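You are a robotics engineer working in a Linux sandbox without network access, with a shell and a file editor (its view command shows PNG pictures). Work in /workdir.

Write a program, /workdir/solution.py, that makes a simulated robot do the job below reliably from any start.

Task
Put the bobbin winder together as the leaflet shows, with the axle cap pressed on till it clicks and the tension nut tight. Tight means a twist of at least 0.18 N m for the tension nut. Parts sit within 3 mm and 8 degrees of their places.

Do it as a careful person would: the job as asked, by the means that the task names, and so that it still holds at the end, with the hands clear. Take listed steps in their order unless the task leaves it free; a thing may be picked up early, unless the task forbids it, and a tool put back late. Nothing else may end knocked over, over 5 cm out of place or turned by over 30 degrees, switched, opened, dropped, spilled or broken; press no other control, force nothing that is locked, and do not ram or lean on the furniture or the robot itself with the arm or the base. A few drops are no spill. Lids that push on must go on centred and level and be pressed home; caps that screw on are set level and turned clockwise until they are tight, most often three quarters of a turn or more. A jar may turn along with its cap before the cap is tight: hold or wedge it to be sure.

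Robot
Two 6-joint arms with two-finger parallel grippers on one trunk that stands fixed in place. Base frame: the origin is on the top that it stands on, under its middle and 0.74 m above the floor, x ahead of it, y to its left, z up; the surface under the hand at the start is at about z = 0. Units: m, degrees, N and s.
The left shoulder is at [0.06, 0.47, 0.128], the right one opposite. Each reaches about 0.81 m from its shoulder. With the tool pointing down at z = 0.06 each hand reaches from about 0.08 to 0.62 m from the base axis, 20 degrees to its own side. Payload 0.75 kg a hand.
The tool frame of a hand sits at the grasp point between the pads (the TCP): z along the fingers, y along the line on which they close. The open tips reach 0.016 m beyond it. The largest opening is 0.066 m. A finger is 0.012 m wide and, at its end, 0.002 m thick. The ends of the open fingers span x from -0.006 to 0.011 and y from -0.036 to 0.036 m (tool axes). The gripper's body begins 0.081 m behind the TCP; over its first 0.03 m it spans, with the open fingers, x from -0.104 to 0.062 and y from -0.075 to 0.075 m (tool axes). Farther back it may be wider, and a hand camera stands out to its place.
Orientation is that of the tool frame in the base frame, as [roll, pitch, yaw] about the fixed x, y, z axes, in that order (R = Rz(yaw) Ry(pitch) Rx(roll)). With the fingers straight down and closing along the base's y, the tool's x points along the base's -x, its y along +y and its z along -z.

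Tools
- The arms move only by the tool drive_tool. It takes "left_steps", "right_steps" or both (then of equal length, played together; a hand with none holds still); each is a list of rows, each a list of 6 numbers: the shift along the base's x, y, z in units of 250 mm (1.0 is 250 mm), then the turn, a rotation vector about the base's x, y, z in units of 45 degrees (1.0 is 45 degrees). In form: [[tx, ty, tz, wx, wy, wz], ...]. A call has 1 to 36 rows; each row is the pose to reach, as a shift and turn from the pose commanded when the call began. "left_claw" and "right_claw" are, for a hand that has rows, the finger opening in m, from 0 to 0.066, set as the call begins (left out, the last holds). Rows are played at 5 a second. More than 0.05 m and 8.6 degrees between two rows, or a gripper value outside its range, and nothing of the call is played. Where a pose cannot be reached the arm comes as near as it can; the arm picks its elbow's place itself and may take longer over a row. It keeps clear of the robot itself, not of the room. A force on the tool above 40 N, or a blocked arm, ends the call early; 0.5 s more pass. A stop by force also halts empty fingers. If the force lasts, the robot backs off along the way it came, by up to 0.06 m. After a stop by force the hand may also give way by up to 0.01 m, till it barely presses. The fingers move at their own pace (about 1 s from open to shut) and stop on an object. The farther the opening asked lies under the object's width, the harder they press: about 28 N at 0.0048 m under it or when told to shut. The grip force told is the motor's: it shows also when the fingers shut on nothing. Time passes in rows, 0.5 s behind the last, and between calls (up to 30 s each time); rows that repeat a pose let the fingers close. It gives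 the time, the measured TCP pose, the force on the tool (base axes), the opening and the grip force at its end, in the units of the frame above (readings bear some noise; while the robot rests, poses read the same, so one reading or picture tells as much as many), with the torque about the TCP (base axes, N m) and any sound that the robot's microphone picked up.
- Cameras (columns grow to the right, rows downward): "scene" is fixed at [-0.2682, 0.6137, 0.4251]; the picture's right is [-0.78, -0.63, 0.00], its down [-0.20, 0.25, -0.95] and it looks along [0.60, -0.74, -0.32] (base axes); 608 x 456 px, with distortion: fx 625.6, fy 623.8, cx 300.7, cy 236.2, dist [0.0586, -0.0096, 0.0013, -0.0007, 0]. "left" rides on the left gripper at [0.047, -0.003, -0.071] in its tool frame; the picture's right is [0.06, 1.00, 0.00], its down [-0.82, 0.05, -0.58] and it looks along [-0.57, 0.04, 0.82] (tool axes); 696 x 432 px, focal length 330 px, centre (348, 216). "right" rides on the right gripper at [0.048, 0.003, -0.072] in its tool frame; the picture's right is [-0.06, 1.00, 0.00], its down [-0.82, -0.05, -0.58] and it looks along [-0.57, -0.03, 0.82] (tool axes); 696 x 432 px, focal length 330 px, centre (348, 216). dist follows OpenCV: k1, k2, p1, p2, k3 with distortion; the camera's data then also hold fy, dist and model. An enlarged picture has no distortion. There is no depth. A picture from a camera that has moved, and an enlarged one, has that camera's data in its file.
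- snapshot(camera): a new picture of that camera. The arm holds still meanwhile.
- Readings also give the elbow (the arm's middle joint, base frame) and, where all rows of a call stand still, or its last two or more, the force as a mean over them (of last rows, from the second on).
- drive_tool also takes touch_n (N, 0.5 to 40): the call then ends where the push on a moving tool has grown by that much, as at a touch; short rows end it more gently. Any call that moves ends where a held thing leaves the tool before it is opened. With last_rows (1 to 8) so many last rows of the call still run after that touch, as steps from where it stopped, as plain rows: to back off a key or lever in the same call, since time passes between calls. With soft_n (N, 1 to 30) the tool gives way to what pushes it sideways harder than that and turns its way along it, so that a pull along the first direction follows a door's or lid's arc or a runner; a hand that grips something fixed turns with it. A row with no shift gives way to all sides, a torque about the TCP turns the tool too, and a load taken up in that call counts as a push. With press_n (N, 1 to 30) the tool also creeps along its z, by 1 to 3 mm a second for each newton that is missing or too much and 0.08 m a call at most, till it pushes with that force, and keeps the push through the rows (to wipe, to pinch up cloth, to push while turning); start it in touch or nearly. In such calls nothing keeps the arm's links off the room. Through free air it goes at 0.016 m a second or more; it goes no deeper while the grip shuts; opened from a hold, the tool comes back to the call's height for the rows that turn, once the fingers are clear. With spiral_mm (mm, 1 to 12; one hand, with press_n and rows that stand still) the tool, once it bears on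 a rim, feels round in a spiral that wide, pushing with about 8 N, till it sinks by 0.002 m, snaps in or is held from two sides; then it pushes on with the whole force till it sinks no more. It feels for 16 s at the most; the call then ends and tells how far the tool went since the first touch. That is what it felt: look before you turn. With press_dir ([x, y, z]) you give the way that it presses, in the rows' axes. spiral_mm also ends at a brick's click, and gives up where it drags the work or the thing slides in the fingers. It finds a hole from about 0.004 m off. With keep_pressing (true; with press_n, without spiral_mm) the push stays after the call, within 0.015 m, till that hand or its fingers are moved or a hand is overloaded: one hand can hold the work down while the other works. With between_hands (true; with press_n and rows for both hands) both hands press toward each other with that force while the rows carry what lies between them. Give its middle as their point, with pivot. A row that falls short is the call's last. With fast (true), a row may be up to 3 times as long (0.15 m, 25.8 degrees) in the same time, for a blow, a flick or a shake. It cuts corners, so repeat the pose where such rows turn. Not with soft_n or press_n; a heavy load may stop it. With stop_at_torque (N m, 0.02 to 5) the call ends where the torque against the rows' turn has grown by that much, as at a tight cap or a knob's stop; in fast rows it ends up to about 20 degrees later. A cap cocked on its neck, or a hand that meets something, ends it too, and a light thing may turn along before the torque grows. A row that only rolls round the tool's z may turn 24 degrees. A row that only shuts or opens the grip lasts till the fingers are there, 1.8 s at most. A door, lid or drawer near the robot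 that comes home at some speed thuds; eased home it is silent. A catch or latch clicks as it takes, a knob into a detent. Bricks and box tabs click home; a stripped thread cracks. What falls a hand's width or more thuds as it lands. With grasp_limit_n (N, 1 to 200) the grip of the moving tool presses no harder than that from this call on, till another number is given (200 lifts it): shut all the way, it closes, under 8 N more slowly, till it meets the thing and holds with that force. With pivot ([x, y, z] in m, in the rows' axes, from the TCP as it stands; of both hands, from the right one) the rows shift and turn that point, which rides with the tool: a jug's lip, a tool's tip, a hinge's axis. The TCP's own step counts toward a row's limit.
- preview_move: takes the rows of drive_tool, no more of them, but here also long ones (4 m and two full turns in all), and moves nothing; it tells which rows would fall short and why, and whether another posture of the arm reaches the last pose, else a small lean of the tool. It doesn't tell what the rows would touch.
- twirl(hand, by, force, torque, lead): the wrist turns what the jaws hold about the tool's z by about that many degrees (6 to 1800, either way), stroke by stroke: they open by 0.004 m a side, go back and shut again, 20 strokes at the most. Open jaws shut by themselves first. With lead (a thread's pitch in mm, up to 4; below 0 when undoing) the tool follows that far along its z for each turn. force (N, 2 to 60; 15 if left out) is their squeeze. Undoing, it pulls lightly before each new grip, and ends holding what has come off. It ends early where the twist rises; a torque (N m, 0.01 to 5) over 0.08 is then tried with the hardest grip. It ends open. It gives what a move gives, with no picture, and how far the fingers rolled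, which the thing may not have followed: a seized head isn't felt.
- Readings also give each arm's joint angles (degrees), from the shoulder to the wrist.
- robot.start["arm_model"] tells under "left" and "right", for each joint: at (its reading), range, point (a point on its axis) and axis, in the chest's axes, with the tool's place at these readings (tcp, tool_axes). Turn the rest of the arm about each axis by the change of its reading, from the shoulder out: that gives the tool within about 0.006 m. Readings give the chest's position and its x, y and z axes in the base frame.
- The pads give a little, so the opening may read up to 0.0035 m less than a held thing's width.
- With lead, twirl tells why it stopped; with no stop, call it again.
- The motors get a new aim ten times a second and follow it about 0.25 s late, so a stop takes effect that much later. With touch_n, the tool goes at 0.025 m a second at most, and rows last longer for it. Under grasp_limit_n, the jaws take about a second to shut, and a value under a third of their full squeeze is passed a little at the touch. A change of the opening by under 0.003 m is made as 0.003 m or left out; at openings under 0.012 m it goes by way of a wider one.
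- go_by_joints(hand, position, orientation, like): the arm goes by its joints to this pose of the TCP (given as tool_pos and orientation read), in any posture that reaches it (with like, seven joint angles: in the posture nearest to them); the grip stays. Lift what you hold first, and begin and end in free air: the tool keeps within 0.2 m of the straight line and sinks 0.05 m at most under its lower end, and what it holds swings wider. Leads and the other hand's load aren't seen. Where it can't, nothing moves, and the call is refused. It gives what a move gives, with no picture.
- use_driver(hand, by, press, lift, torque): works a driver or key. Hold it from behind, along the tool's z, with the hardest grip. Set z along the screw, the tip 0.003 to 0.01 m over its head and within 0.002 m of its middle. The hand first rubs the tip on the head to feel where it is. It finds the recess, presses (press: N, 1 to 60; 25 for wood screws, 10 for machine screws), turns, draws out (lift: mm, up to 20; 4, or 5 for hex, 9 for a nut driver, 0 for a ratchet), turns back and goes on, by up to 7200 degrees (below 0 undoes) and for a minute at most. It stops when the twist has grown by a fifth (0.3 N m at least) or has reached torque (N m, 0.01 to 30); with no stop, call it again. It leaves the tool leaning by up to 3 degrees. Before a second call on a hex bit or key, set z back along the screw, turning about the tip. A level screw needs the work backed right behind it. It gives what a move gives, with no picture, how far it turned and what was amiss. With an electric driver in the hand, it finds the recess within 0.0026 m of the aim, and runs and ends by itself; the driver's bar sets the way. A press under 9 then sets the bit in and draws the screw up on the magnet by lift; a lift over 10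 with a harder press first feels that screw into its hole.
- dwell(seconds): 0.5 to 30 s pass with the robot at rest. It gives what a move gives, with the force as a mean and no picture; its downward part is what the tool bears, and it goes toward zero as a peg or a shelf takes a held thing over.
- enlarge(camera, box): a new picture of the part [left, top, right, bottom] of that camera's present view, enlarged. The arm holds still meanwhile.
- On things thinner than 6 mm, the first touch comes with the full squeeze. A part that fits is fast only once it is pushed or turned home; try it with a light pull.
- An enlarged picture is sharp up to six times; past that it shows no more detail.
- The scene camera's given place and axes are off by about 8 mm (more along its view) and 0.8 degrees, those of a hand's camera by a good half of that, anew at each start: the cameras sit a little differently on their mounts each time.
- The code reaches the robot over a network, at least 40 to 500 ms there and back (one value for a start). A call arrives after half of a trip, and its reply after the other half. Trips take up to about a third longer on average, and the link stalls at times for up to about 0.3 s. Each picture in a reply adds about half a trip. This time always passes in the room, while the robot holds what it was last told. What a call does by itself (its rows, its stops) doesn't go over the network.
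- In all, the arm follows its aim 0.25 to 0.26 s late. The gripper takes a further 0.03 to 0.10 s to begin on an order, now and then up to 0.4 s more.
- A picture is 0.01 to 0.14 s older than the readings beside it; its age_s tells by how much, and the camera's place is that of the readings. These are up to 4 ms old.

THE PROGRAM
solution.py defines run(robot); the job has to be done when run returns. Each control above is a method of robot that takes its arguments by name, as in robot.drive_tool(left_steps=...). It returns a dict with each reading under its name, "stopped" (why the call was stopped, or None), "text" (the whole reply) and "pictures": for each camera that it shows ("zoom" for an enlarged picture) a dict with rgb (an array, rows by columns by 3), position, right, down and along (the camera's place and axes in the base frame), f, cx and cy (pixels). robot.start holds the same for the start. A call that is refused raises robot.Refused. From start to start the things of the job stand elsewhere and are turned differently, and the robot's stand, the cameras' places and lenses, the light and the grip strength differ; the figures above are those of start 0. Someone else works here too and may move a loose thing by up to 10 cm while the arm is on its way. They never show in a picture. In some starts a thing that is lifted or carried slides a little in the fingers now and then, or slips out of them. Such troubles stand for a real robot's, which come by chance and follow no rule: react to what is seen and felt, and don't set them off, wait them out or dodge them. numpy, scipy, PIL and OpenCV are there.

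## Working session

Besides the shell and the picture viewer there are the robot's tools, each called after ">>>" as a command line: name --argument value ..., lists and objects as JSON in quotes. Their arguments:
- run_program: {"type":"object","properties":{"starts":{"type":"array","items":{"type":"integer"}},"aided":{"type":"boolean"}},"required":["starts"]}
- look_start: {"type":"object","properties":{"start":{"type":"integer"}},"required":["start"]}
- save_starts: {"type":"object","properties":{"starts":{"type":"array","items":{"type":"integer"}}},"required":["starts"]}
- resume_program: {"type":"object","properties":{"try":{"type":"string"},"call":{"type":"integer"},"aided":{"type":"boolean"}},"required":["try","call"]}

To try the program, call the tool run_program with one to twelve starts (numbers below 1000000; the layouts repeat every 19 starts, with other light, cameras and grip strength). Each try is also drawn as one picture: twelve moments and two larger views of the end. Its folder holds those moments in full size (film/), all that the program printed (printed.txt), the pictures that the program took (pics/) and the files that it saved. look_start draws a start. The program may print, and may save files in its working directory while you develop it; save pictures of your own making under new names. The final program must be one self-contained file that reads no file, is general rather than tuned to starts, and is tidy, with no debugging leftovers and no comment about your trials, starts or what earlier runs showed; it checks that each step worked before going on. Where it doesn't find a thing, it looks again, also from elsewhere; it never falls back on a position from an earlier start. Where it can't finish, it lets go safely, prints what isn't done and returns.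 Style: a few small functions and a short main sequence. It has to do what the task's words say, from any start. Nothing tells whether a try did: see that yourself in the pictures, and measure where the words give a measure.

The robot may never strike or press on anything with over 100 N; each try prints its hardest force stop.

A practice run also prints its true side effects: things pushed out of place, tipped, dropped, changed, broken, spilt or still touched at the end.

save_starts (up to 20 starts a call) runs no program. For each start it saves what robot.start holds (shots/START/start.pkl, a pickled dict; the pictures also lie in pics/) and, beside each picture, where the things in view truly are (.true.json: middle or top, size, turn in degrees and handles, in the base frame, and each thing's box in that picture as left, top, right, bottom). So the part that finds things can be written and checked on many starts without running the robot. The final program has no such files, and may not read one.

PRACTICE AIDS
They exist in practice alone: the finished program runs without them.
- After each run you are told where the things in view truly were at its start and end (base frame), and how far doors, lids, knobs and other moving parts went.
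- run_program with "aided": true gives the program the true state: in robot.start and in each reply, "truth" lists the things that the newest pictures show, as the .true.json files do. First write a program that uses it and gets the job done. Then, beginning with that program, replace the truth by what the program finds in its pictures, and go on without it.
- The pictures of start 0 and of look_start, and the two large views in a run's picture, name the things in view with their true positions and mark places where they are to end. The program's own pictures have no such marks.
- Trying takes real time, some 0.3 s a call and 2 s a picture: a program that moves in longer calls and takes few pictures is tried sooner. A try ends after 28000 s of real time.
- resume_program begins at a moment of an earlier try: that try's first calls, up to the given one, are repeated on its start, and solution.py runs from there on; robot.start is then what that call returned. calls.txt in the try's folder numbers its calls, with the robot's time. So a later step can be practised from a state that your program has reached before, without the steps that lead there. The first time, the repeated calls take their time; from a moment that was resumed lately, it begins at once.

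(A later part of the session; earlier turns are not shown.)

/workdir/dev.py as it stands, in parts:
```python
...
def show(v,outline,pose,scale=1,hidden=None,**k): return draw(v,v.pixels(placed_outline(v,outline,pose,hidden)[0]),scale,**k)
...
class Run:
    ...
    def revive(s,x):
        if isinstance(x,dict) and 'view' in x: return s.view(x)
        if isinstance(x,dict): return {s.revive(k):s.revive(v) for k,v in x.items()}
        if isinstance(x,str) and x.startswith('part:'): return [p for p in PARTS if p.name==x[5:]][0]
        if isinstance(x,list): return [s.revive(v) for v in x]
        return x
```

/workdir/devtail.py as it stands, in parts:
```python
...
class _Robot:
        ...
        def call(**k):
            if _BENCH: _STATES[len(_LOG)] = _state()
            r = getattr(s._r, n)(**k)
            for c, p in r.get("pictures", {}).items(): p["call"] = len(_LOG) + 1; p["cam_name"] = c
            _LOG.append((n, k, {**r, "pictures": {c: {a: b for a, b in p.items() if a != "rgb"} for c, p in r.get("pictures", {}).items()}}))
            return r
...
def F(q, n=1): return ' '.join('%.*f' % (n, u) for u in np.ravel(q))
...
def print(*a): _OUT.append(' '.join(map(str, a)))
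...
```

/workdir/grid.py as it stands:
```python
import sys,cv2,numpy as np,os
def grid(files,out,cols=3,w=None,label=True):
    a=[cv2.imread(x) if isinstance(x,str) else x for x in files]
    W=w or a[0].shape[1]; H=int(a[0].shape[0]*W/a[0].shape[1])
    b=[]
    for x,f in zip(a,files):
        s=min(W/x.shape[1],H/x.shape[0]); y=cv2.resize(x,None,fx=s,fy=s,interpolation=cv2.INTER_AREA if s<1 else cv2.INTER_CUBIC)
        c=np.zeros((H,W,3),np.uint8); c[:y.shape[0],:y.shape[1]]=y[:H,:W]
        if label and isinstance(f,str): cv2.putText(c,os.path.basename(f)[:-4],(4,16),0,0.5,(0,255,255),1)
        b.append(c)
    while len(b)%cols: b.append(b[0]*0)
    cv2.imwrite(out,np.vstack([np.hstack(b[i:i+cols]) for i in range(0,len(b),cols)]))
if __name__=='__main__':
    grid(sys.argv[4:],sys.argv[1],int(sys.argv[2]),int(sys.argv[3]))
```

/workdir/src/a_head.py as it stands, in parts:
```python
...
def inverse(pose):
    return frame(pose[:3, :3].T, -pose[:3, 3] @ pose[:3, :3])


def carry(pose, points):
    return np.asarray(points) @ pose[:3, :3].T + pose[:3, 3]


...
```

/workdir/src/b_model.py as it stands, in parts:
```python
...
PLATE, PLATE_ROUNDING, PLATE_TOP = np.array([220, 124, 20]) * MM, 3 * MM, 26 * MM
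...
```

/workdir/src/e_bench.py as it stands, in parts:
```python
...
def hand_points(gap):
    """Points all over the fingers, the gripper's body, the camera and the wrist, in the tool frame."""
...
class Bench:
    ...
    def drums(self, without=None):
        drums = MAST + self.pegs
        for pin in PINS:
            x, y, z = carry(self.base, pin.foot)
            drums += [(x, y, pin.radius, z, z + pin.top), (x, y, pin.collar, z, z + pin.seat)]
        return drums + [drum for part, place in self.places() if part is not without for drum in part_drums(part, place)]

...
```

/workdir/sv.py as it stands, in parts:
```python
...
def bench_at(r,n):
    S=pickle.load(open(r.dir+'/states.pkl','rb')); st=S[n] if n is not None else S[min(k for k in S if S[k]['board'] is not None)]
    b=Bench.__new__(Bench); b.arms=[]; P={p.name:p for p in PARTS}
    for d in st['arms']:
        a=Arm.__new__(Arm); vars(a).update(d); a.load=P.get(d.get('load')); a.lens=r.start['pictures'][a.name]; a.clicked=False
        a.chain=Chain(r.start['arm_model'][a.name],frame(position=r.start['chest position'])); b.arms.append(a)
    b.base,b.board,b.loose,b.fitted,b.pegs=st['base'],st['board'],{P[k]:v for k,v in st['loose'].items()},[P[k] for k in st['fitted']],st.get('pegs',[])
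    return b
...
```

```bash
cd /workdir && grep -v "   turn\|stroke \|over pin\|lowered\|in hand" runs/033_start59/dbg.txt | cut -c1-190 | head -150
```

```text
  [31] calib 11 0.1 0.0 -0.2 -0.1 1.5 0.7 | 0.4 -0.1 -0.4 -0.6 1.5 2.4 | tilt 0.2 0.3 -0.0 0.3 -0.2 0.1 rms 0.80 2.7 base 277.3 -103.4 26.0 -178.9
  [31] board 236.5 -21.9 2.3 0.0
  [31] spots crank wheel 284 -234 (0.41)
  [34] identify 284 -234 new eel/0/0.85 sure eel/0/468
  [34] FOUND crank wheel 282.8 -230.5 22.3 tilt 0.0
  [34] spots thread spool 324 90 (0.26) 176 -410 (0.10) 46 -32 (0.08) 120 -346 (0.08)
  [37] identify 324 90 new ool/1/0.76 sure ool/1/204
  [37] FOUND thread spool 323.9 86.3 32.7 tilt 0.0
  [37] spots tyred spindle 134 -32 (0.44) 264 -172 (0.26) 100 -348 (0.23) 14 -382 (0.21)
  [40] identify 134 -32 new dle/0/0.87 cap/0/0.47 cap/69/0.40 cap/149/0.40 sure dle/0/212
  [40] FOUND tyred spindle 130.1 -27.8 25.8 tilt 0.0
  [40] spots spool felt 310 228 (0.35)
  [44] identify 310 228 new elt/1/0.86 sure elt/1/213
  [44] FOUND spool felt 312.4 227.2 17.3 tilt 0.0
  [44] spots tension disc 236 158 (0.27) 238 230 (0.24) 422 -158 (0.23) 448 210 (0.20)
  [47] identify 236 158 new isc/1/0.86 sure isc/1/165
  [47] FOUND tension disc 237.3 157.5 16.9 tilt 0.0
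  [47] spots second tension disc 238 230 (0.24) 422 -158 (0.23) 448 210 (0.20) 422 -40 (0.19)
  [50] identify 238 230 new isc/1/0.88 sure isc/1/170
  [50] FOUND second tension disc 236.9 227.1 17.2 tilt 0.0
  [50] spots tension nut 106 108 (0.54) 162 -192 (0.41) 422 -162 (0.12) 422 66 (0.09)
  [53] identify 106 108 new nut/1/0.80 bin/88/0.42 bin/98/0.39 bin/35/0.45 sure nut/1/87
  [53] FOUND tension nut 106.0 107.2 14.1 tilt 0.0
  [53] spots axle cap 100 -346 (0.36) 134 -44 (0.24) 266 -172 (0.22) 394 -136 (0.18)
  [57] identify 100 -346 new cap/1/0.95 sure cap/1/128
  [57] FOUND axle cap 103.1 -346.4 7.4 tilt 0.0
  [57] spots bobbin 162 -192 (0.47) 90 114 (0.13) 422 -162 (0.13) 422 66 (0.10)
  [60] identify 162 -192 new bin/1/0.85 sure bin/1/126
  [60] FOUND bobbin 166.5 -191.1 19.7 tilt 0.0
  [60] PLAN tyred spindle ('right', np.int64(345), 12, '1.4')
  [64] measure tyred spindle moved 1.0 -0.8 -0.1 tilt 0.5 share 0.85 232
  [66] measure tyred spindle moved 0.4 -0.3 0.1 tilt 0.6 share 0.82 219
  [70] at grasp 0.4 -0.1 -0.9
  [73] measure tyred spindle moved -0.1 -0.5 0.1 tilt 0.6 share 0.81 149
  [75] measure tyred spindle moved -0.3 -0.1 -0.1 tilt 0.3 share 0.84 156
  [77] base moved 1.1 0.4 -0.2 -0.20 -0.33 0.11 share 0.89 353 sd 0.04 0.04 0.10
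  [80] measure tyred spindle moved -0.2 -0.0 -0.2 tilt 0.1 share 0.84 156
  [85] seated short 1.5 PECKS 1
  [90] measure tyred spindle moved -0.0 0.2 0.9 tilt 0.4 share 0.86 235
  [90] PLAN crank wheel ('right', np.int64(150), 0, '0.0')
  [93] measure crank wheel moved 0.4 -0.1 -0.3 tilt 0.1 share 0.82 373
  [95] measure crank wheel moved 0.3 -0.1 -0.3 tilt 0.1 share 0.83 348
  [100] at grasp -0.5 0.6 -0.3
  [103] measure crank wheel moved -0.5 -0.5 0.4 tilt 0.4 share 0.83 264
  [105] measure crank wheel moved -0.1 -0.2 -0.2 tilt 0.4 share 0.77 245
  [107] base moved -0.1 0.6 0.1 -0.03 -0.02 -0.22 share 0.72 96 sd 1.58 0.93 1.34
  [110] measure crank wheel moved -0.1 -0.2 -0.5 tilt 0.2 share 0.76 243
  [116] measure crank wheel moved 0.0 -0.3 0.5 tilt 1.0 share 0.76 243
  [123] measure crank wheel moved -0.1 -0.1 -0.2 tilt 0.3 share 0.76 242
  [130] measure crank wheel moved 0.1 -0.3 0.0 tilt 0.3 share 0.75 239
  [136] seated short 2.3 PECKS 4
  [141] measure crank wheel moved -0.0 -1.2 0.6 tilt 0.3 share 0.82 383
  [141] PLAN axle cap ('right', np.int64(60), 24, '1.4')
  [144] measure axle cap moved 0.2 0.3 0.6 tilt 0.2 share 0.95 90
  [146] measure axle cap moved 0.4 -0.2 0.1 tilt 0.2 share 0.88 84
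  [147] at grasp -0.2 0.6 -0.1
  [150] measure axle cap moved -0.3 -0.6 0.0 tilt 1.0 share 0.87 61
  [152] measure axle cap moved -0.2 -0.2 0.0 tilt 1.7 share 1.00 70
  [154] base moved 0.2 -0.3 -0.3 -0.18 0.50 0.22 share 0.86 190 sd 0.09 0.07 0.14
  [157] measure axle cap moved -0.0 -0.3 -0.4 tilt 0.3 share 1.00 70
  [165] seated short 1.0 PECKS 1
  [170] measure axle cap moved -0.7 -0.6 1.4 tilt 0.6 share 0.99 94
  [170] PLAN tension disc ('left', np.int64(300), 12, '0.8')
  [174] measure tension disc moved 0.7 -1.0 -1.8 tilt 2.8 share 0.65 129
  [176] measure tension disc moved 0.1 -0.4 1.7 tilt 0.5 share 0.85 168
  [179] at grasp -0.3 -0.7 -0.1
  [182] measure tension disc moved -0.2 0.3 0.2 tilt 0.1 share 0.81 120
  [185] measure tension disc moved -1.3 0.3 0.1 tilt 0.1 share 0.77 115
  [187] base moved -1.8 -0.4 1.3 0.37 -0.31 -0.13 share 0.72 173 sd 0.12 0.08 0.22
  [190] measure tension disc moved -1.0 0.2 -0.2 tilt 0.3 share 0.75 112
  [198] seated short 1.6 PECKS 1
  [203] measure tension disc moved -0.2 -0.6 -0.1 tilt 0.4 share 0.89 176
  [203] PLAN second tension disc ('left', np.int64(300), 12, '0.9')
  [207] measure second tension disc moved 1.1 -0.4 -0.6 tilt 0.6 share 0.84 167
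  [209] measure second tension disc moved 0.2 -0.4 0.1 tilt 0.6 share 0.83 164
  [210] at grasp -0.6 0.6 -0.0
  [213] measure second tension disc moved 0.3 -0.8 1.1 tilt 0.4 share 0.72 102
  [216] measure second tension disc moved -1.3 0.8 -1.8 tilt 1.1 share 0.73 103
  [218] base moved -0.6 0.2 -0.1 -0.12 -0.03 -0.01 share 0.80 128 sd 0.10 0.10 0.25
  [221] measure second tension disc moved -1.1 0.4 -0.7 tilt 1.1 share 0.75 107
  [230] measure second tension disc moved -0.8 0.3 -0.6 tilt 3.3 share 0.82 116
the left hand does not get to its place; trying again
  [236] TROUBLE the left hand does not get to its place
  [237] SET DOWN second tension disc 266.4 8.3 12.2 tilt 4.5 lean 12.0
  [248] identify 266 8 new isc/0/0.86 sure isc/0/164
  [248] FOUND second tension disc 266.2 10.6 8.0 tilt 0.0
  [248] PLAN second tension disc ('right', np.int64(60), 0, '0.0')
  [251] measure second tension disc moved -0.0 -0.8 -0.4 tilt 0.5 share 0.81 163
  [253] measure second tension disc moved 0.3 -0.0 -0.1 tilt 0.3 share 0.87 174
  [256] at grasp 0.4 0.5 0.2
  [259] measure second tension disc moved 0.1 -0.1 -0.1 tilt 0.9 share 0.82 131
  [261] measure second tension disc moved -0.3 -0.0 -0.1 tilt 19.6 share 0.83 131
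  [263] base moved 1.8 0.3 -1.1 0.24 -0.09 0.21 share 0.62 130 sd 0.12 0.10 0.14
  [266] measure second tension disc moved -0.2 -0.3 -0.3 tilt 0.6 share 0.87 137
  [269] seated short 1.6 PECKS 1
  [274] measure second tension disc moved -0.4 0.2 0.4 tilt 0.4 share 0.81 163
  [274] PLAN tension nut ('left', np.int64(15), 24, '1.6')
  [278] measure tension nut moved 2.9 9.5 0.2 tilt 0.4 share 0.96 82
  [280] measure tension nut moved 0.0 -0.2 0.1 tilt 0.1 share 0.03 2
the tension nut is not where it was; trying again
  [280] TROUBLE the tension nut is not where it was
  [301] look over -1.5 -1.0 0.4 -0.05 -0.03 -0.12 0.91 209
  [305] base moved 0.6 1.5 1.5 0.04 -0.02 -0.01 share 0.79 167 sd 0.26 0.23 0.44
  [306] measure tension nut moved 0.0 0.7 0.9 tilt 1.7 share 0.13 16
  [311] base moved 0.3 -1.8 -1.3 0.22 0.35 -0.24 share 0.75 129 sd 0.54 0.79 1.09
  [312] measure tension nut moved -2.6 2.6 -1.7 tilt 1.7 share 0.14 17
  [312] spots tension nut 116 174 (0.56) 154 -198 (0.19) 422 -164 (0.11) 428 210 (0.11)
  [315] identify 116 174 new nut/1/0.84 sure nut/1/94
  [315] FOUND tension nut 116.3 171.9 14.3 tilt 0.0
  [315] PLAN tension nut ('left', np.int64(15), 12, '1.4')
  [319] measure tension nut moved 1.1 0.7 0.1 tilt 1.3 share 0.90 104
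  [321] measure tension nut moved 0.6 -0.3 -0.1 tilt 1.1 share 0.90 103
  [322] at grasp 0.4 0.2 0.5
  [325] measure tension nut moved -0.2 0.3 1.3 tilt 1.0 share 0.92 76
the tension nut lies badly in the fingers; trying again
  [325] TROUBLE the tension nut lies badly in the fingers
  [326] SET DOWN tension nut 266.5 8.3 8.5 tilt 1.0 lean 12.0
  [336] identify 266 8 new nut/1/0.80 sure nut/1/89
  [336] FOUND tension nut 266.0 11.8 12.6 tilt 0.0
  [336] PLAN tension nut ('right', np.int64(60), 0, '0.0')
  [339] measure tension nut moved -0.6 -0.7 0.2 tilt 0.7 share 0.89 106
  [341] measure tension nut moved 0.6 -0.0 0.1 tilt 0.8 share 0.83 99
  [342] at grasp -0.6 -0.4 -0.5
  [345] measure tension nut moved -0.4 -1.1 0.5 tilt 0.4 share 0.85 69
  [347] measure tension nut moved -0.3 -0.3 -0.1 tilt 19.1 share 0.81 66
  [349] base moved 0.8 1.5 0.5 0.04 -0.01 0.42 share 0.48 94 sd 0.20 0.13 0.19
  [349] base moved 0.8 1.5 0.5 0.04 0.00 0.42 share 0.49 95 sd 0.20 0.13 0.19
  [358] look over 54.6 45.3 10.6 -1.44 1.12 88.48 0.49 65
the winder base was not found; trying again
  [358] TROUBLE the winder base was not found
  [359] SET DOWN tension nut 266.5 8.1 8.4 tilt 0.2 lean 0.0
  [369] identify 266 8 new nut/1/0.80 sure nut/1/88
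  [369] FOUND tension nut 266.8 8.5 12.9 tilt 0.0
  [369] PLAN tension nut ('right', np.int64(60), 0, '0.0')
  [372] measure tension nut moved -0.3 -1.0 0.0 tilt 0.8 share 0.87 103
  [374] measure tension nut moved 0.3 -0.1 0.0 tilt 0.7 share 0.82 98
  [375] at grasp -0.0 -0.3 -0.8
  [378] measure tension nut moved 0.1 -0.2 0.5 tilt 0.1 share 0.90 72
  [380] measure tension nut moved -0.8 -0.6 -1.2 tilt 19.3 share 0.83 68
  [382] base moved 1.0 1.3 0.5 -0.20 0.12 0.22 share 0.44 85 sd 0.20 0.19 0.17
  [382] base moved 0.8 1.6 0.6 0.00 0.06 0.44 share 0.46 89 sd 0.19 0.12 0.18
  [391] look over 52.5 50.2 11.2 3.99 3.57 -89.15 0.52 96
the winder base was not found; trying again
  [391] TROUBLE the winder base was not found
  [392] SET DOWN tension nut 266.5 8.2 8.4 tilt 0.3 lean 0.0
  [402] identify 266 8 new nut/1/0.80 sure nut/1/89
  [402] FOUND tension nut 266.2 8.6 12.6 tilt 0.0
  [402] PLAN tension nut ('right', np.int64(60), 0, '0.0')
  [405] measure tension nut moved -0.3 -0.9 0.4 tilt 0.5 share 0.87 104
  [407] measure tension nut moved 0.6 -0.0 0.0 tilt 0.9 share 0.85 101
```

View /workdir/runs/033_start59/film.png

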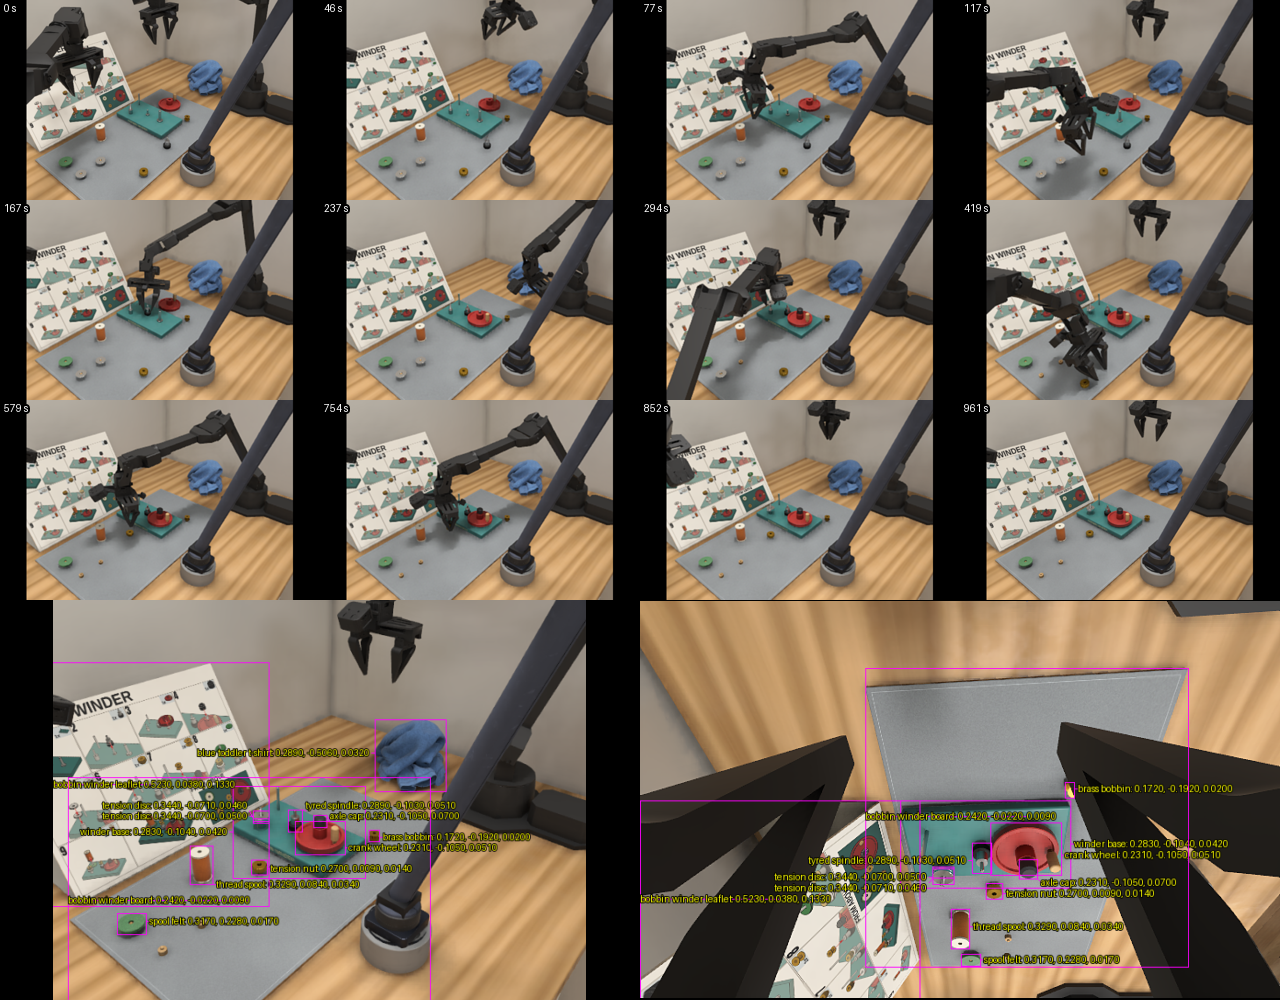

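```bash
cd /workdir && cat showfits.py dev.py calls.py ed.py | head -150
```

```text
import sys
from dev import *
# showfits.py run cols width call...
r=Run(sys.argv[1]); ims=[]; want=[int(a) for a in sys.argv[4:]]
for name,n,a,k,res,t in r.trace:
    if n in want and name in('fit_part','fit_base'):
        a=r.revive(a)
        for v in ([a[0]] if name=='fit_part' else a[0]):
            o=partial(part_outline,a[1]) if name=='fit_part' else partial(base_outline,fitted=a[4] if len(a)>4 else ())
            im=show(v,o,res[0]); cv2.putText(im,'%d %.2f %d'%(n,res[1],res[2]),(5,22),0,.7,(0,255,255),2); ims.append(im)
grid(ims,'v/a.png',int(sys.argv[2]),int(sys.argv[3]))
import glob,pickle,os
exec(''.join(open(f).read() for f in sorted(glob.glob('/workdir/src/[a-y]_*.py'))))
from grid import grid
def load(run): return pickle.load(open(glob.glob(f'/workdir/runs/{run}*/log.pkl')[0],'rb'))
def rpose(r,h): return frame(Rotation.from_euler('xyz',r[h+'_orientation'],degrees=True).as_matrix(),r[h+'_tool_pos'])
def mount_of(st,h):
    m=st['arm_model'][h]
    return inverse(frame(Rotation.from_matrix(np.array(m['tool_axes']).T).as_matrix(),st[h+'_tool_pos']))@camera_pose(st['pictures'][h])
_off={}
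def offset_of(st,h):
    key=(id(st),h)
    if key not in _off:
        v=mkview(st['pictures'][h],st,h,st[h+'_finger_gap'],False); f=fit_fingers(v,v.tool0,v.gap)
        _off[key]=(inverse(v.camera)@f.pose,st,f.share)
    return _off[key][0]
def mkview(pic,st,h,gap=0.066,mask=True):
    cam=camera_pose(pic); tool=cam@inverse(mount_of(st,h))
    if mask: cam=tool@inverse(offset_of(st,h))
    v=View(pic,cam,tool,gap)
    if not mask: v.tool0=v.tool; v.tool=None
    return v
def draw(v,pts,scale=1,col=(0,0,255),im=None):
    if im is None: im=cv2.resize(v.rgb[...,::-1],None,fx=scale,fy=scale,interpolation=cv2.INTER_CUBIC)
    for p in pts:
        if np.all(abs(p)<3000): cv2.circle(im,tuple(((p+.5)*scale*16-8).astype(int)),14,col,-1,cv2.LINE_AA,4)
    return im
def show(v,outline,pose,scale=1,hidden=None,**k): return draw(v,v.pixels(placed_outline(v,outline,pose,hidden)[0]),scale,**k)
F=lambda q,n=1:' '.join('%6.*f'%(n,u) for u in np.ravel(q))
def dbg(*a): pass
class Run:
    def __init__(s,name):
        s.dir=sorted(glob.glob(f'/workdir/runs/{name}*'))[0] if not os.path.isdir(name) else name
        s.start,s.log,s.trace=pickle.load(open(s.dir+'/log.pkl','rb'))
        fs=sorted((f for f in glob.glob(s.dir+'/pics/*.png') if not os.path.basename(f).startswith('000')),key=lambda f:int(os.path.basename(f).split('_')[0]))
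        ns=[n for n,c in enumerate(s.log,1) if c[2]['pictures']]; s.files=dict(zip(ns,fs))
        if len(ns)!=len(fs): print('picture count',len(ns),len(fs))
    def picture(s,n,cam=None):
        if n==0: return s.start['pictures'][cam]
        c,p=list(s.log[n-1][2]['pictures'].items())[0]
        return {**p,'rgb':np.ascontiguousarray(cv2.imread(s.files[n])[...,::-1])}
    def view(s,d):
        v=View(s.picture(d['view'],d['cam']),d['camera'],d['tool'],d['gap']); v.call=d['view']; return v
    def revive(s,x):
        if isinstance(x,dict) and 'view' in x: return s.view(x)
        if isinstance(x,dict): return {s.revive(k):s.revive(v) for k,v in x.items()}
        if isinstance(x,str) and x.startswith('part:'): return [p for p in PARTS if p.name==x[5:]][0]
        if isinstance(x,list): return [s.revive(v) for v in x]
        return x
from dev import *
import sys
st,log,tr=load(sys.argv[1]); want=sys.argv[4:] 
for i in range(int(sys.argv[2]),int(sys.argv[3])+1):
    n,k,r=log[i-1]
    T=[(t['name'].split()[-1],F(np.array(t['centre'])*1e3,0).split(),t['yaw'],t['tilt']) for t in r.get('truth',[]) if t['name'].split()[-1] in want]
    T=' '.join('%s %s y%d t%d'%(a,','.join(b),c,d) for a,b,c,d in T)
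    if n=='drive_tool':
        h='left' if 'left_steps' in k else 'right'; rows=np.array(k[h+'_steps'])
        print(i,h[0],len(rows),*(' '.join(x.split()) for x in (F(rows[-1,:3]*250),'|',F(rows[-1,3:]*45),'| p',F(np.array(r[h+'_tool_pos'])*1e3),'| j',F(np.array(r[h+'_joint angles'])[JOINTS]),'| F',F(r[h+'_ft_force'],0))),'T',r[h+'_wrist_torque'][2],'g',r[h+'_finger_gap'],T)
    else: print(i,n,T)
def sub(f,a,b,n=1):
    f='src/'+f if not f.startswith(('src/','./')) else f
    s=open(f).read(); assert s.count(a)>=1,(f,a); open(f,'w').write(s.replace(a,b) if n==0 else s.replace(a,b,n))
def cut(f,start,end,new):
    f='src/'+f if not f.startswith(('src/','./')) else f
    s=open(f).read(); i=s.index(start); j=s.index(end,i) if end else len(s); open(f,'w').write(s[:i]+new+s[j:])
```

```bash
cd /workdir && python3 showfits.py 033_start59 3 560 263 349 358 && grep -n "\[23[0-6]\]" runs/033_start59/dbg.txt | cut -c1-200; python3 calls.py 033_start59 218 237 | cut -c1-220
```

```text
115:  [230] measure second tension disc moved -0.8 0.3 -0.6 tilt 3.3 share 0.82 116
116:  [230] in hand 1.4 0.0 11.0 axis 7.5 -0.2 gap 27.5
118:  [236] TROUBLE the left hand does not get to its place
218 enlarge 
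219 l 1 3.3 -0.1 -16.1 | 1.1 1.3 0.6 | p 327.7 -53.0 141.7 | j 65.1 44.3 38.8 -6.5 86.1 -144.8 | F -8 19 -6 T -0.11 g 0.0275 
220 l 6 8.5 -16.2 -54.5 | -0.1 0.0 0.1 | p 335.2 -69.7 92.7 | j 65.1 49.2 39.1 -6.4 80.3 -144.0 | F 0 -1 3 T -0.09 g 0.0275 
221 enlarge 
222 l 1 1.0 0.8 -9.3 | 1.0 0.1 0.0 | p 335.2 -66.7 79.1 | j 65.0 50.4 39.3 -6.7 80.6 -144.0 | F -8 18 -2 T -0.08 g 0.0275 
223 l 1 0.3 -2.1 0.9 | -0.6 0.1 -0.0 | p 335.5 -69.3 79.3 | j 65.0 50.5 39.2 -6.5 80.0 -144.0 | F -3 6 0 T -0.05 g 0.0275 
224 l 1 0.5 0.7 0.8 | 0.2 -0.0 -0.0 | p 335.7 -69.2 79.2 | j 65.0 50.5 39.2 -6.4 79.9 -143.9 | F -3 5 0 T -0.04 g 0.0275 
225 l 1 0.9 0.2 1.9 | 0.0 -0.3 -0.0 | p 336.4 -67.9 79.0 | j 65.0 50.5 39.2 -6.7 80.2 -143.9 | F -3 5 -1 T -0.14 g 0.0275 
226 l 1 -0.9 -1.0 0.9 | -0.2 0.2 -0.1 | p 336.4 -67.3 80.8 | j 65.0 50.5 38.9 -6.7 80.6 -143.9 | F -9 19 -4 T -0.09 g 0.0275 
227 l 1 -0.0 -1.5 0.3 | -0.3 -0.2 -0.5 | p 336.9 -68.8 81.3 | j 65.0 50.5 38.8 -6.7 80.3 -144.2 | F -8 15 -3 T 0.13 g 0.0275 
228 l 5 0.7 -3.2 -8.6 | -0.4 0.2 0.6 | p 338.0 -73.6 78.1 | j 65.0 51.4 37.9 -6.4 79.6 -144.0 | F -9 20 0 T -0.08 g 0.0275 
229 l 3 -2.5 6.1 21.0 | -0.0 -0.1 0.1 | p 336.1 -69.0 81.8 | j 64.9 50.7 38.2 -6.4 80.8 -144.0 | F 10 -22 1 T -0.09 g 0.0275 
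230 enlarge 
231 l 1 -3.6 9.3 -1.6 | 2.0 2.5 -0.6 | p 331.2 -60.2 80.8 | j 64.5 50.2 39.0 -4.9 83.1 -144.7 | F 9 -17 0 T 0.1 g 0.0275 
232 l 1 1.6 -1.9 5.6 | -0.8 -0.2 -0.0 | p 330.7 -58.9 82.4 | j 64.5 50.2 38.8 -4.7 83.7 -144.8 | F -2 3 -6 T 0.07 g 0.0275 
233 l 1 0.4 -0.2 -12.9 | 0.9 0.5 -0.0 | p 331.9 -60.1 84.6 | j 64.4 50.2 38.4 -4.5 83.6 -145.0 | F -9 19 -3 T 0.08 g 0.0275 
234 l 1 -0.4 3.0 -6.1 | 1.0 0.1 0.0 | p 331.8 -59.9 83.2 | j 64.4 50.2 38.6 -4.5 83.5 -145.0 | F 2 -5 3 T 0.14 g 0.0275 
235 l 1 0.1 0.2 -0.9 | 0.1 0.0 -0.0 | p 331.6 -58.6 80.0 | j 64.3 50.2 39.2 -4.6 83.3 -145.0 | F -7 10 -0 T 0.14 g 0.0275 
236 l 1 1.1 -2.4 5.0 | -0.7 -0.3 0.6 | p 331.8 -58.4 80.8 | j 64.3 50.4 38.7 -4.6 83.7 -145.1 | F -6 12 -2 T -0.07 g 0.0275 
237 l 2 0.2 -0.0 0.0 | 0.0 0.0 0.0 | p 332.2 -59.3 82.7 | j 64.3 50.4 38.4 -4.6 83.8 -145.1 | F -10 18 -3 T -0.01 g 0.0275 
```

View /workdir/v/a.png

```text
read_image /workdir/v/a.png failed: ret.returncode=1, ret.stderr=b'convert: the picture is 1680x5552 pixels; each side may be at most 4096\n'
```

```bash
cd /workdir && cat > showfits.py <<'E'
import sys
from dev import *
# showfits.py run cols width call[:k]...
r=Run(sys.argv[1]); ims=[]
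for w in sys.argv[4:]:
    n0,*k0=map(int,w.split(':')); T=[t for t in r.trace if t[1]==n0 and t[0] in('fit_part','fit_base')]
    for name,n,a,k,res,t in [T[i] for i in k0] if k0 else T:
        a=r.revive(a)
        for v in ([a[0]] if name=='fit_part' else a[0]):
            o=partial(part_outline,a[1]) if name=='fit_part' else partial(base_outline,fitted=a[4] if len(a)>4 else ())
            im=show(v,o,res[0]); cv2.putText(im,'%d/%d %.2f %d'%(n,v.call,res[1],res[2]),(5,22),0,.7,(0,255,255),2); ims.append(im)
grid(ims[:18],'v/a.png',int(sys.argv[2]),int(sys.argv[3]))
E
python3 showfits.py 033_start59 2 696 349:0 358:0:1:2:3
```

```text
(no output)
```

View /workdir/v/a.png

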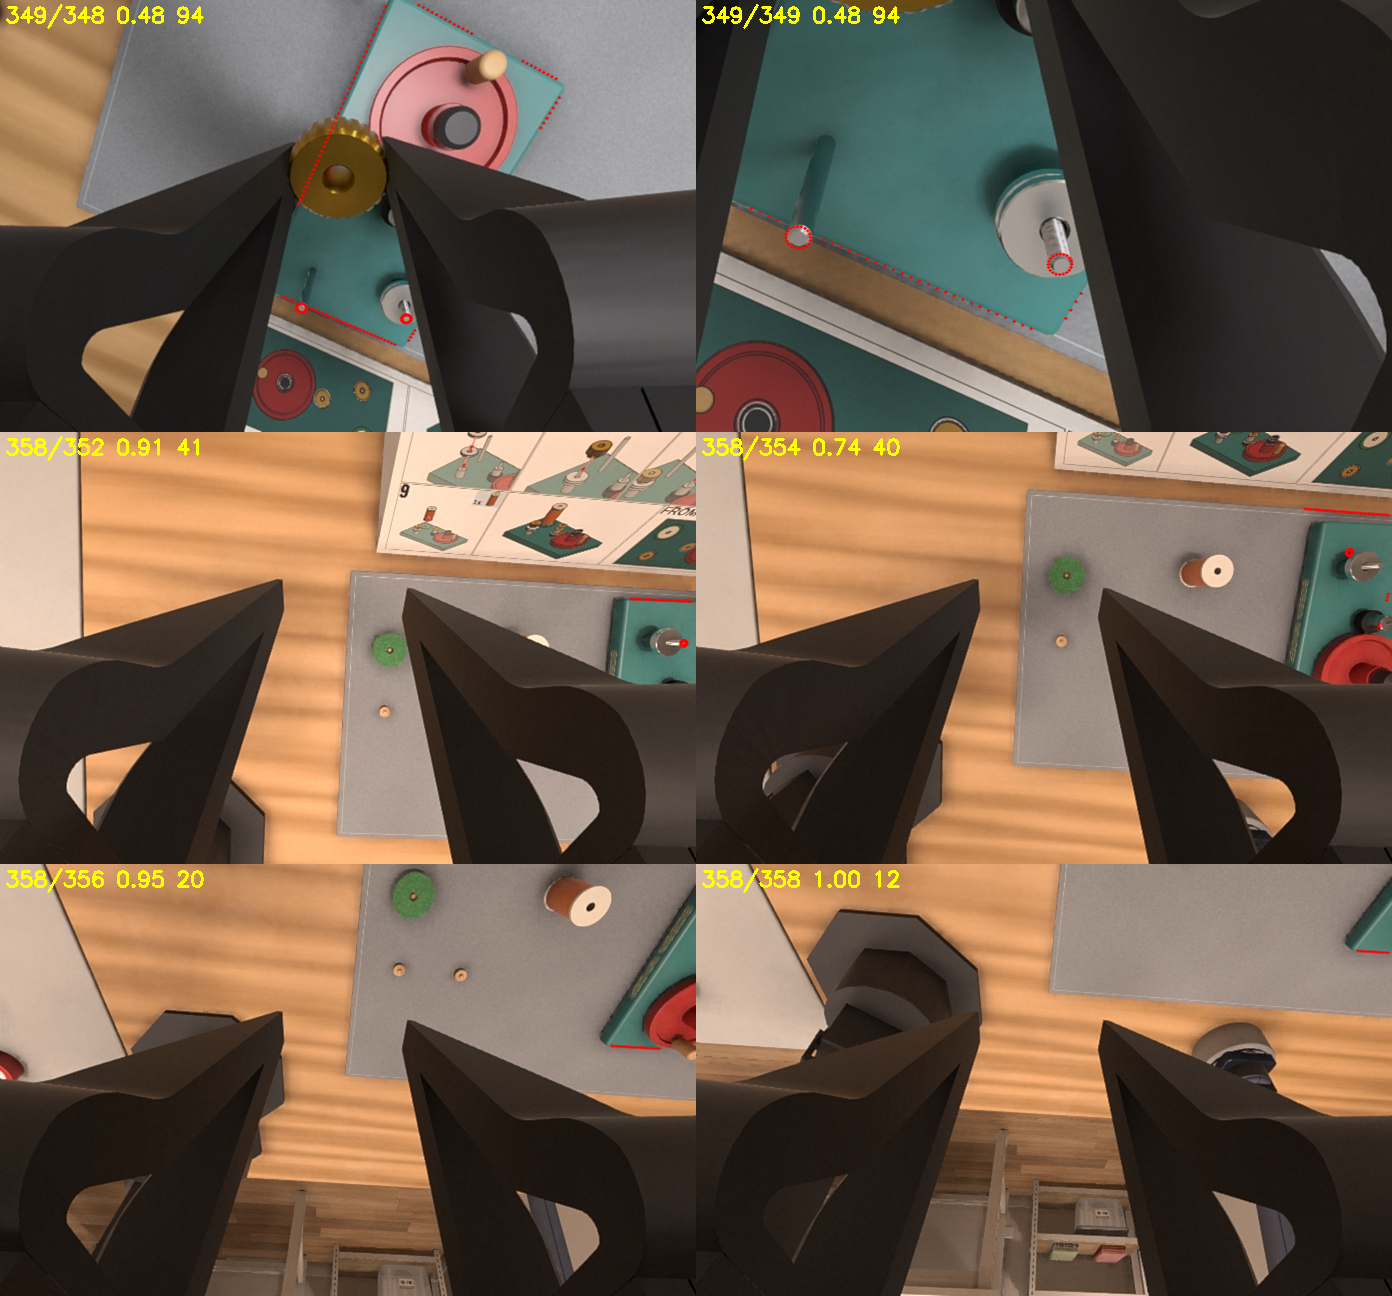

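```bash
cd /workdir && for s in 65 71 57; do echo == $s; grep -B6 -A3 "TROUBLE" runs/033_start$s/dbg.txt | grep -v "trying again" | cut -c1-170; done; for s in 57 65 71; do grep "base moved" runs/033_start$s/dbg.txt | awk '{printf "%s/%s ", $11,$12} END {print ""}'; grep -o "PECKS [0-9]*" runs/033_start$s/dbg.txt | awk '{printf "%s ", $2} END {print ""}'; done
```

```text
== 65
  [222] measure tension nut moved 0.2 0.1 -0.6 tilt 42.4 share 0.77 93
  [224] at grasp 0.4 0.3 -0.4
  [227] measure tension nut moved 0.5 1.0 -0.5 tilt 41.7 share 0.79 64
  [227] in hand -5.6 0.0 9.9 axis 54.2 -0.6 gap 24.4
  [227] SET DOWN tension nut 270.4 -86.5 11.0 tilt 27.0 lean 44.0
  [235] TROUBLE the left hand does not get to its place
  [236] SET DOWN tension nut 270.4 -86.5 11.0 tilt 27.0 lean 44.0
  [243] TROUBLE the left hand does not get to its place
  [244] SET DOWN tension nut 270.4 -86.5 11.0 tilt 27.0 lean 44.0
  [251] TROUBLE the left hand does not get to its place
  [252] SET DOWN tension nut 270.4 -86.5 11.0 tilt 27.0 lean 44.0
  [268] identify 268 -89 new nut/0/0.79 sure nut/0/86
  [268] FOUND tension nut 278.8 -81.0 13.3 tilt 0.0
== 71
  [63] FOUND bobbin 274.8 -137.1 18.9 tilt 0.0
  [63] PLAN tyred spindle ('right', np.int64(30), 24, '1.5')
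  [66] measure tyred spindle moved 0.2 -0.7 0.4 tilt 0.5 share 0.72 184
  [68] measure tyred spindle moved 0.0 0.2 0.3 tilt 0.5 share 0.87 189
  [69] at grasp 0.2 -0.1 -1.1
  [71] TROUBLE the right arm was stopped: stopped in row 6 (right hand): the held thing left the tool; the commanded pose is now the measured one
  [72] SET DOWN tyred spindle 223.8 -89.4 7.3 tilt 0.1 lean 24.0
  [83] identify 224 -89 new dle/0/0.86 sure dle/0/208
  [83] FOUND tyred spindle 224.6 -88.8 27.2 tilt 0.0
== 57
  [228] lowered 0.3 -1.0 3.3
  [229] seated short 3.2 PECKS 1
  [234] measure second tension disc moved -0.5 0.0 0.2 tilt 0.4 share 0.91 183
  [234] PLAN tension nut ('left', np.int64(270), 12, '0.8')
  [237] measure tension nut moved 4.1 -10.1 2.1 tilt 0.5 share 0.04 5
  [237] TROUBLE the tension nut is not where it was
  [257] look over 0.0 -0.9 0.7 0.49 0.02 0.11 0.84 148
  [261] base moved 0.0 1.3 -0.7 -0.00 0.15 -0.17 share 0.79 138 sd 0.15 0.16 0.27
  [262] measure tension nut moved -0.8 -3.6 -2.6 tilt 0.2 share 0.17 21
0.89/374 0.89/125 0.90/224 0.82/140 0.76/180 0.80/185 0.79/138 0.81/189 0.97/190 1.00/67 0.93/148 0.97/129 0.93/197 0.97/155 
1 1 1 1 1 1 1 2 1 
0.91/382 0.91/158 0.90/212 0.80/246 0.83/197 0.08/22 0.99/231 0.87/124 0.95/155 0.94/160 1.00/144 
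1 1 1 1 1 1 2 2 1 
0.89/353 0.99/194 0.80/189 0.86/231 0.90/240 0.77/149 0.80/106 1.00/73 0.99/166 0.95/118 0.87/148 
1 2 1 1 1 1 1 1 1 
```

```bash
cd /workdir && python3 calls.py 033_start65 228 236 | cut -c1-200; python3 calls.py 033_start71 69 73 | cut -c1-200; python3 calls.py 033_start65 252 265 | cut -c1-200; grep -B3 -A6 "0.08 22" runs/033_start65/dbg.txt | cut -c1-170
```

```text
228 l 30 -66.4 -197.0 75.0 | -47.3 30.3 130.9 | p 332.1 71.4 126.6 | j 52.4 18.6 85.4 8.6 65.0 12.4 | F -5 8 -2 T -0.12 g 0.0244 
229 l 22 -62.9 -153.5 -84.1 | 7.1 57.2 72.4 | p 272.4 -84.4 46.0 | j 56.3 48.6 58.3 44.4 69.6 87.9 | F 2 -2 3 T -0.04 g 0.0241 
230 l 2 -1.3 -0.6 -20.9 | -0.4 0.0 -0.5 | p 264.9 -89.0 29.4 | j 57.0 50.0 59.4 45.8 67.5 85.6 | F -3 3 7 T 0.1 g 0.0241 
231 l 1 9.7 1.9 1.4 | -0.3 -0.6 0.3 | p 263.6 -88.9 29.4 | j 57.0 50.4 58.6 46.0 68.5 85.5 | F -10 9 7 T 0.35 g 0.0241 
232 l 1 -0.2 3.6 -6.8 | 0.8 0.1 0.2 | p 263.7 -90.0 28.8 | j 57.0 50.4 58.7 46.1 68.1 85.4 | F 3 -9 11 T 0.14 g 0.0241 
233 l 1 3.3 2.2 -0.9 | 0.2 -0.2 0.2 | p 264.6 -90.3 29.1 | j 57.0 50.2 59.2 46.3 67.5 85.3 | F 3 -13 11 T 0.15 g 0.0241 
234 l 1 1.9 -1.1 2.6 | -0.3 -0.4 -0.4 | p 264.1 -90.1 29.1 | j 57.1 50.2 59.0 46.0 67.7 85.0 | F -10 4 7 T 0.32 g 0.0241 
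235 l 1 2.9 2.1 -0.7 | 0.5 0.3 0.6 | p 264.3 -89.6 28.5 | j 57.1 50.4 58.7 45.6 68.0 85.6 | F -11 4 6 T 0.23 g 0.0241 
236 l 2 -0.0 0.1 -0.0 | 0.0 0.0 -0.0 | p 264.2 -89.4 28.4 | j 57.1 50.4 58.6 45.5 68.1 85.7 | F -9 2 7 T 0.25 g 0.0241 
69 r 1 0.9 5.3 0.0 | 0.3 -0.2 -0.7 | p 173.1 -104.6 29.3 | j 67.1 28.0 92.7 11.1 80.7 31.0 | F -2 -4 1 T 0.18 g 0.0359 
70 r 2 0.0 0.0 -0.0 | -0.0 0.0 0.0 | p 173.2 -104.2 29.4 | j 67.1 28.0 92.6 11.1 80.7 31.1 | F -4 -7 0 T 0.06 g 0.015 
71 r 6 1.1 2.0 37.9 | 1.1 -0.6 -0.2 | p 174.8 -103.2 57.8 | j 67.1 25.8 90.2 10.9 85.4 32.0 | F 0 -0 -0 T -0.02 g 0.0044 
72 r 2 0.0 0.0 -0.0 | -0.0 0.0 0.0 | p 174.8 -103.2 57.7 | j 67.1 25.8 90.2 10.8 85.4 32.0 | F 0 -1 0 T 0.03 g 0.0044 
73 r 13 57.5 11.6 2.9 | -2.1 1.1 29.4 | p 231.9 -86.5 63.1 | j 66.1 35.4 73.1 -0.6 97.3 4.9 | F -1 1 3 T -0.12 g 0.0044 
252 l 2 -0.0 0.1 -0.0 | 0.0 0.0 -0.0 | p 259.9 -90.2 27.1 | j 57.4 50.4 59.1 46.1 67.9 85.2 | F 1 -6 8 T 0.12 g 0.0241 
253 l 9 0.4 -0.5 22.4 | -0.1 0.1 0.1 | p 271.5 -83.8 44.0 | j 56.3 48.8 58.4 44.4 69.7 87.0 | F 1 -2 2 T -0.05 g 0.0241 
254 l 2 -0.2 -0.5 -20.3 | -0.1 0.2 0.2 | p 272.9 -84.1 31.4 | j 56.2 49.7 59.2 45.2 68.1 85.4 | F -1 3 8 T 0.06 g 0.0241 
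255 l 1 -5.2 -2.2 -3.3 | 0.0 0.2 -0.4 | p 273.1 -84.5 31.6 | j 56.1 49.8 59.2 45.7 68.2 85.3 | F -3 10 12 T 0.33 g 0.0241 
256 l 1 1.3 -2.6 0.8 | -0.4 -0.6 -0.2 | p 273.3 -85.0 31.7 | j 56.1 49.8 59.2 45.8 68.2 85.3 | F -9 20 12 T 0.32 g 0.0241 
257 l 1 -1.9 3.3 -7.1 | 0.9 0.4 0.0 | p 273.4 -85.1 31.7 | j 56.1 49.9 59.1 45.8 68.2 85.3 | F -2 8 16 T 0.06 g 0.0241 
258 l 1 -0.4 0.6 -2.4 | 0.2 0.1 -0.0 | p 273.4 -85.2 31.7 | j 56.1 49.9 59.1 45.8 68.1 85.3 | F 4 2 18 T -0.09 g 0.0241 
259 l 1 -0.2 0.3 -0.5 | 0.1 0.0 -0.0 | p 273.5 -85.3 31.8 | j 56.1 49.9 59.2 45.9 68.1 85.3 | F 2 3 18 T -0.09 g 0.0241 
260 l 7 -2.3 -0.1 -10.1 | 0.2 -0.3 -0.4 | p 273.2 -85.6 32.0 | j 56.0 49.9 59.3 46.2 67.9 85.2 | F 3 5 27 T 0.15 g 0.0241 
261 l 2 6.4 -1.1 20.5 | -1.2 0.3 1.2 | p 273.4 -85.7 32.0 | j 56.0 49.8 59.3 46.2 67.9 85.4 | F -5 10 10 T -0.1 g 0.0241 
262 l 2 -0.0 0.1 -0.0 | 0.0 0.0 -0.0 | p 277.9 -87.9 32.8 | j 55.8 49.7 59.6 46.8 66.6 85.1 | F -1 3 7 T -0.09 g 0.0348 
263 l 6 4.2 -6.8 63.9 | -1.9 -0.8 1.3 | p 276.2 -89.0 63.7 | j 56.0 48.1 56.2 44.8 70.8 90.0 | F 1 0 -4 T 0.02 g 0.0362 
264 r 2 0.1 0.2 0.0 | -0.0 0.0 0.0 | p 296.6 -362.1 270.5 | j 23.7 -18.9 101.4 1.1 96.5 -68.5 | F -1 -0 -1 T 0.02 g 0.0655 
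265 l 30 25.6 440.4 173.1 | -13.7 -55.7 -123.7 | p 301.5 342.6 262.5 | j 27.4 -17.2 101.5 0.6 93.9 -57.9 | F 5 -3 2 T 0.1 g 0.0362 
  [277] in hand 1.2 -0.1 17.8 axis 11.6 -0.0 gap 24.6
  [279] measure tension nut moved -0.2 -0.3 0.1 tilt 0.2 share 0.88 73
  [279] in hand 1.2 -0.2 17.7 axis 11.4 0.1 gap 24.6
  [281] base moved -1.1 1.4 -1.4 -0.05 0.02 -1.06 share 0.08 22 sd 0.57 0.18 0.92
  [281] base moved -5.7 3.5 0.5 -0.42 0.08 0.54 share 0.99 231 sd 0.04 0.07 0.19
  [284] measure tension nut moved -0.3 -0.2 -0.1 tilt 0.7 share 0.89 74
  [284] in hand 1.2 -0.2 17.7 axis 11.5 0.1 gap 24.6
  [290] over pin -1.1 0.9 -1.1
  [291] lowered 0.0 0.0 -0.9
  [292] seated short 0.7 PECKS 1
```

```bash
cd /workdir && cat sv.py | head -60; cat > t9.py <<'E'
from sv import *
r=Run('033_start65'); b=bench_at(r,231); arm=b.arms[0]
tool=arm.pose; print(F(tool[:3,3]*1e3), F(tool[:3,:3].T,2), arm.gap)
pts=carry(tool,hand_points(round(arm.gap,3)))
for d in b.drums():
    x,y,rad,_,top=d; dist=np.maximum(np.hypot(pts[:,0]-x,pts[:,1]-y)-rad,pts[:,2]-top); 
    if dist.min()<.03: print(F(np.array(d)*1e3,0),'clear',F(dist.min()*1e3),'top in tool',F(carry(inverse(tool),[x,y,top])*1e3))
print('plate',((abs(carry(inverse(b.base), pts) + PLATE[2] * Z) - PLATE * [0.5, 0.5, 1]).max(1)).min())
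E
python3 t9.py
```

```text
from dev import *
NAMES=dict(zip(PARTS,('tyred spindle', 'crank wheel', 'axle cap', 'tension disc', 'tension disc', 'tension nut', 'brass bobbin', 'spool felt', 'thread spool')))
def bench_at(r,n):
    S=pickle.load(open(r.dir+'/states.pkl','rb')); st=S[n] if n is not None else S[min(k for k in S if S[k]['board'] is not None)]
    b=Bench.__new__(Bench); b.arms=[]; P={p.name:p for p in PARTS}
    for d in st['arms']:
        a=Arm.__new__(Arm); vars(a).update(d); a.load=P.get(d.get('load')); a.lens=r.start['pictures'][a.name]; a.clicked=False
        a.chain=Chain(r.start['arm_model'][a.name],frame(position=r.start['chest position'])); b.arms.append(a)
    b.base,b.board,b.loose,b.fitted,b.pegs=st['base'],st['board'],{P[k]:v for k,v in st['loose'].items()},[P[k] for k in st['fitted']],st.get('pegs',[])
    return b
def view_at(r,b,n):
    rep=r.log[n-1][2]; cam=r.log[n-1][1]['camera']; a=b.arms[cam=='right']; a.gap=rep.get(cam+'_finger_gap',a.gap); v=a.view_of(r.picture(n)); v.call=n; return v
def survey_data(name):
    r=Run(name); b=bench_at(r,None); b.loose={}
    ns=[i+1 for i,c in enumerate(r.log[:36]) if c[0]=='snapshot' and c[1]['camera']!='scene'][:14]
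    views=[view_at(r,b,n) for n in ns]; T={}
    for c in r.log[:ns[-1]]:
        for t in c[2].get('truth',[]): T[t['name']+(str(round(t['centre'][1],2)) if t['name']=='tension disc' else '')]=t
    return r,b,views,T
RUNS=sorted(os.path.basename(d) for d in glob.glob('/workdir/runs/02[89]_*')+glob.glob('/workdir/runs/030_*'))
 264.9  -88.2   34.3  -0.51  -0.50   0.70  -0.70   0.72   0.00  -0.50  -0.49  -0.71 0.0241
   273     51      3     26     68 clear   17.1 top in tool  -49.3   94.0  -96.1
   273     51      8     26     44 clear   20.2 top in tool  -66.5   94.0  -78.6
   289    -13      3     26     79 clear    0.3 top in tool  -18.3   37.1  -80.2
   289    -13      0     26     26 clear   23.5 top in tool  -55.4   36.9  -42.5
   273     51     15     44     47 clear   16.7 top in tool  -64.0   93.9  -81.1
   273     51     15     48     51 clear   12.7 top in tool  -61.2   93.9  -84.0
plate 0.010977030676561781
```

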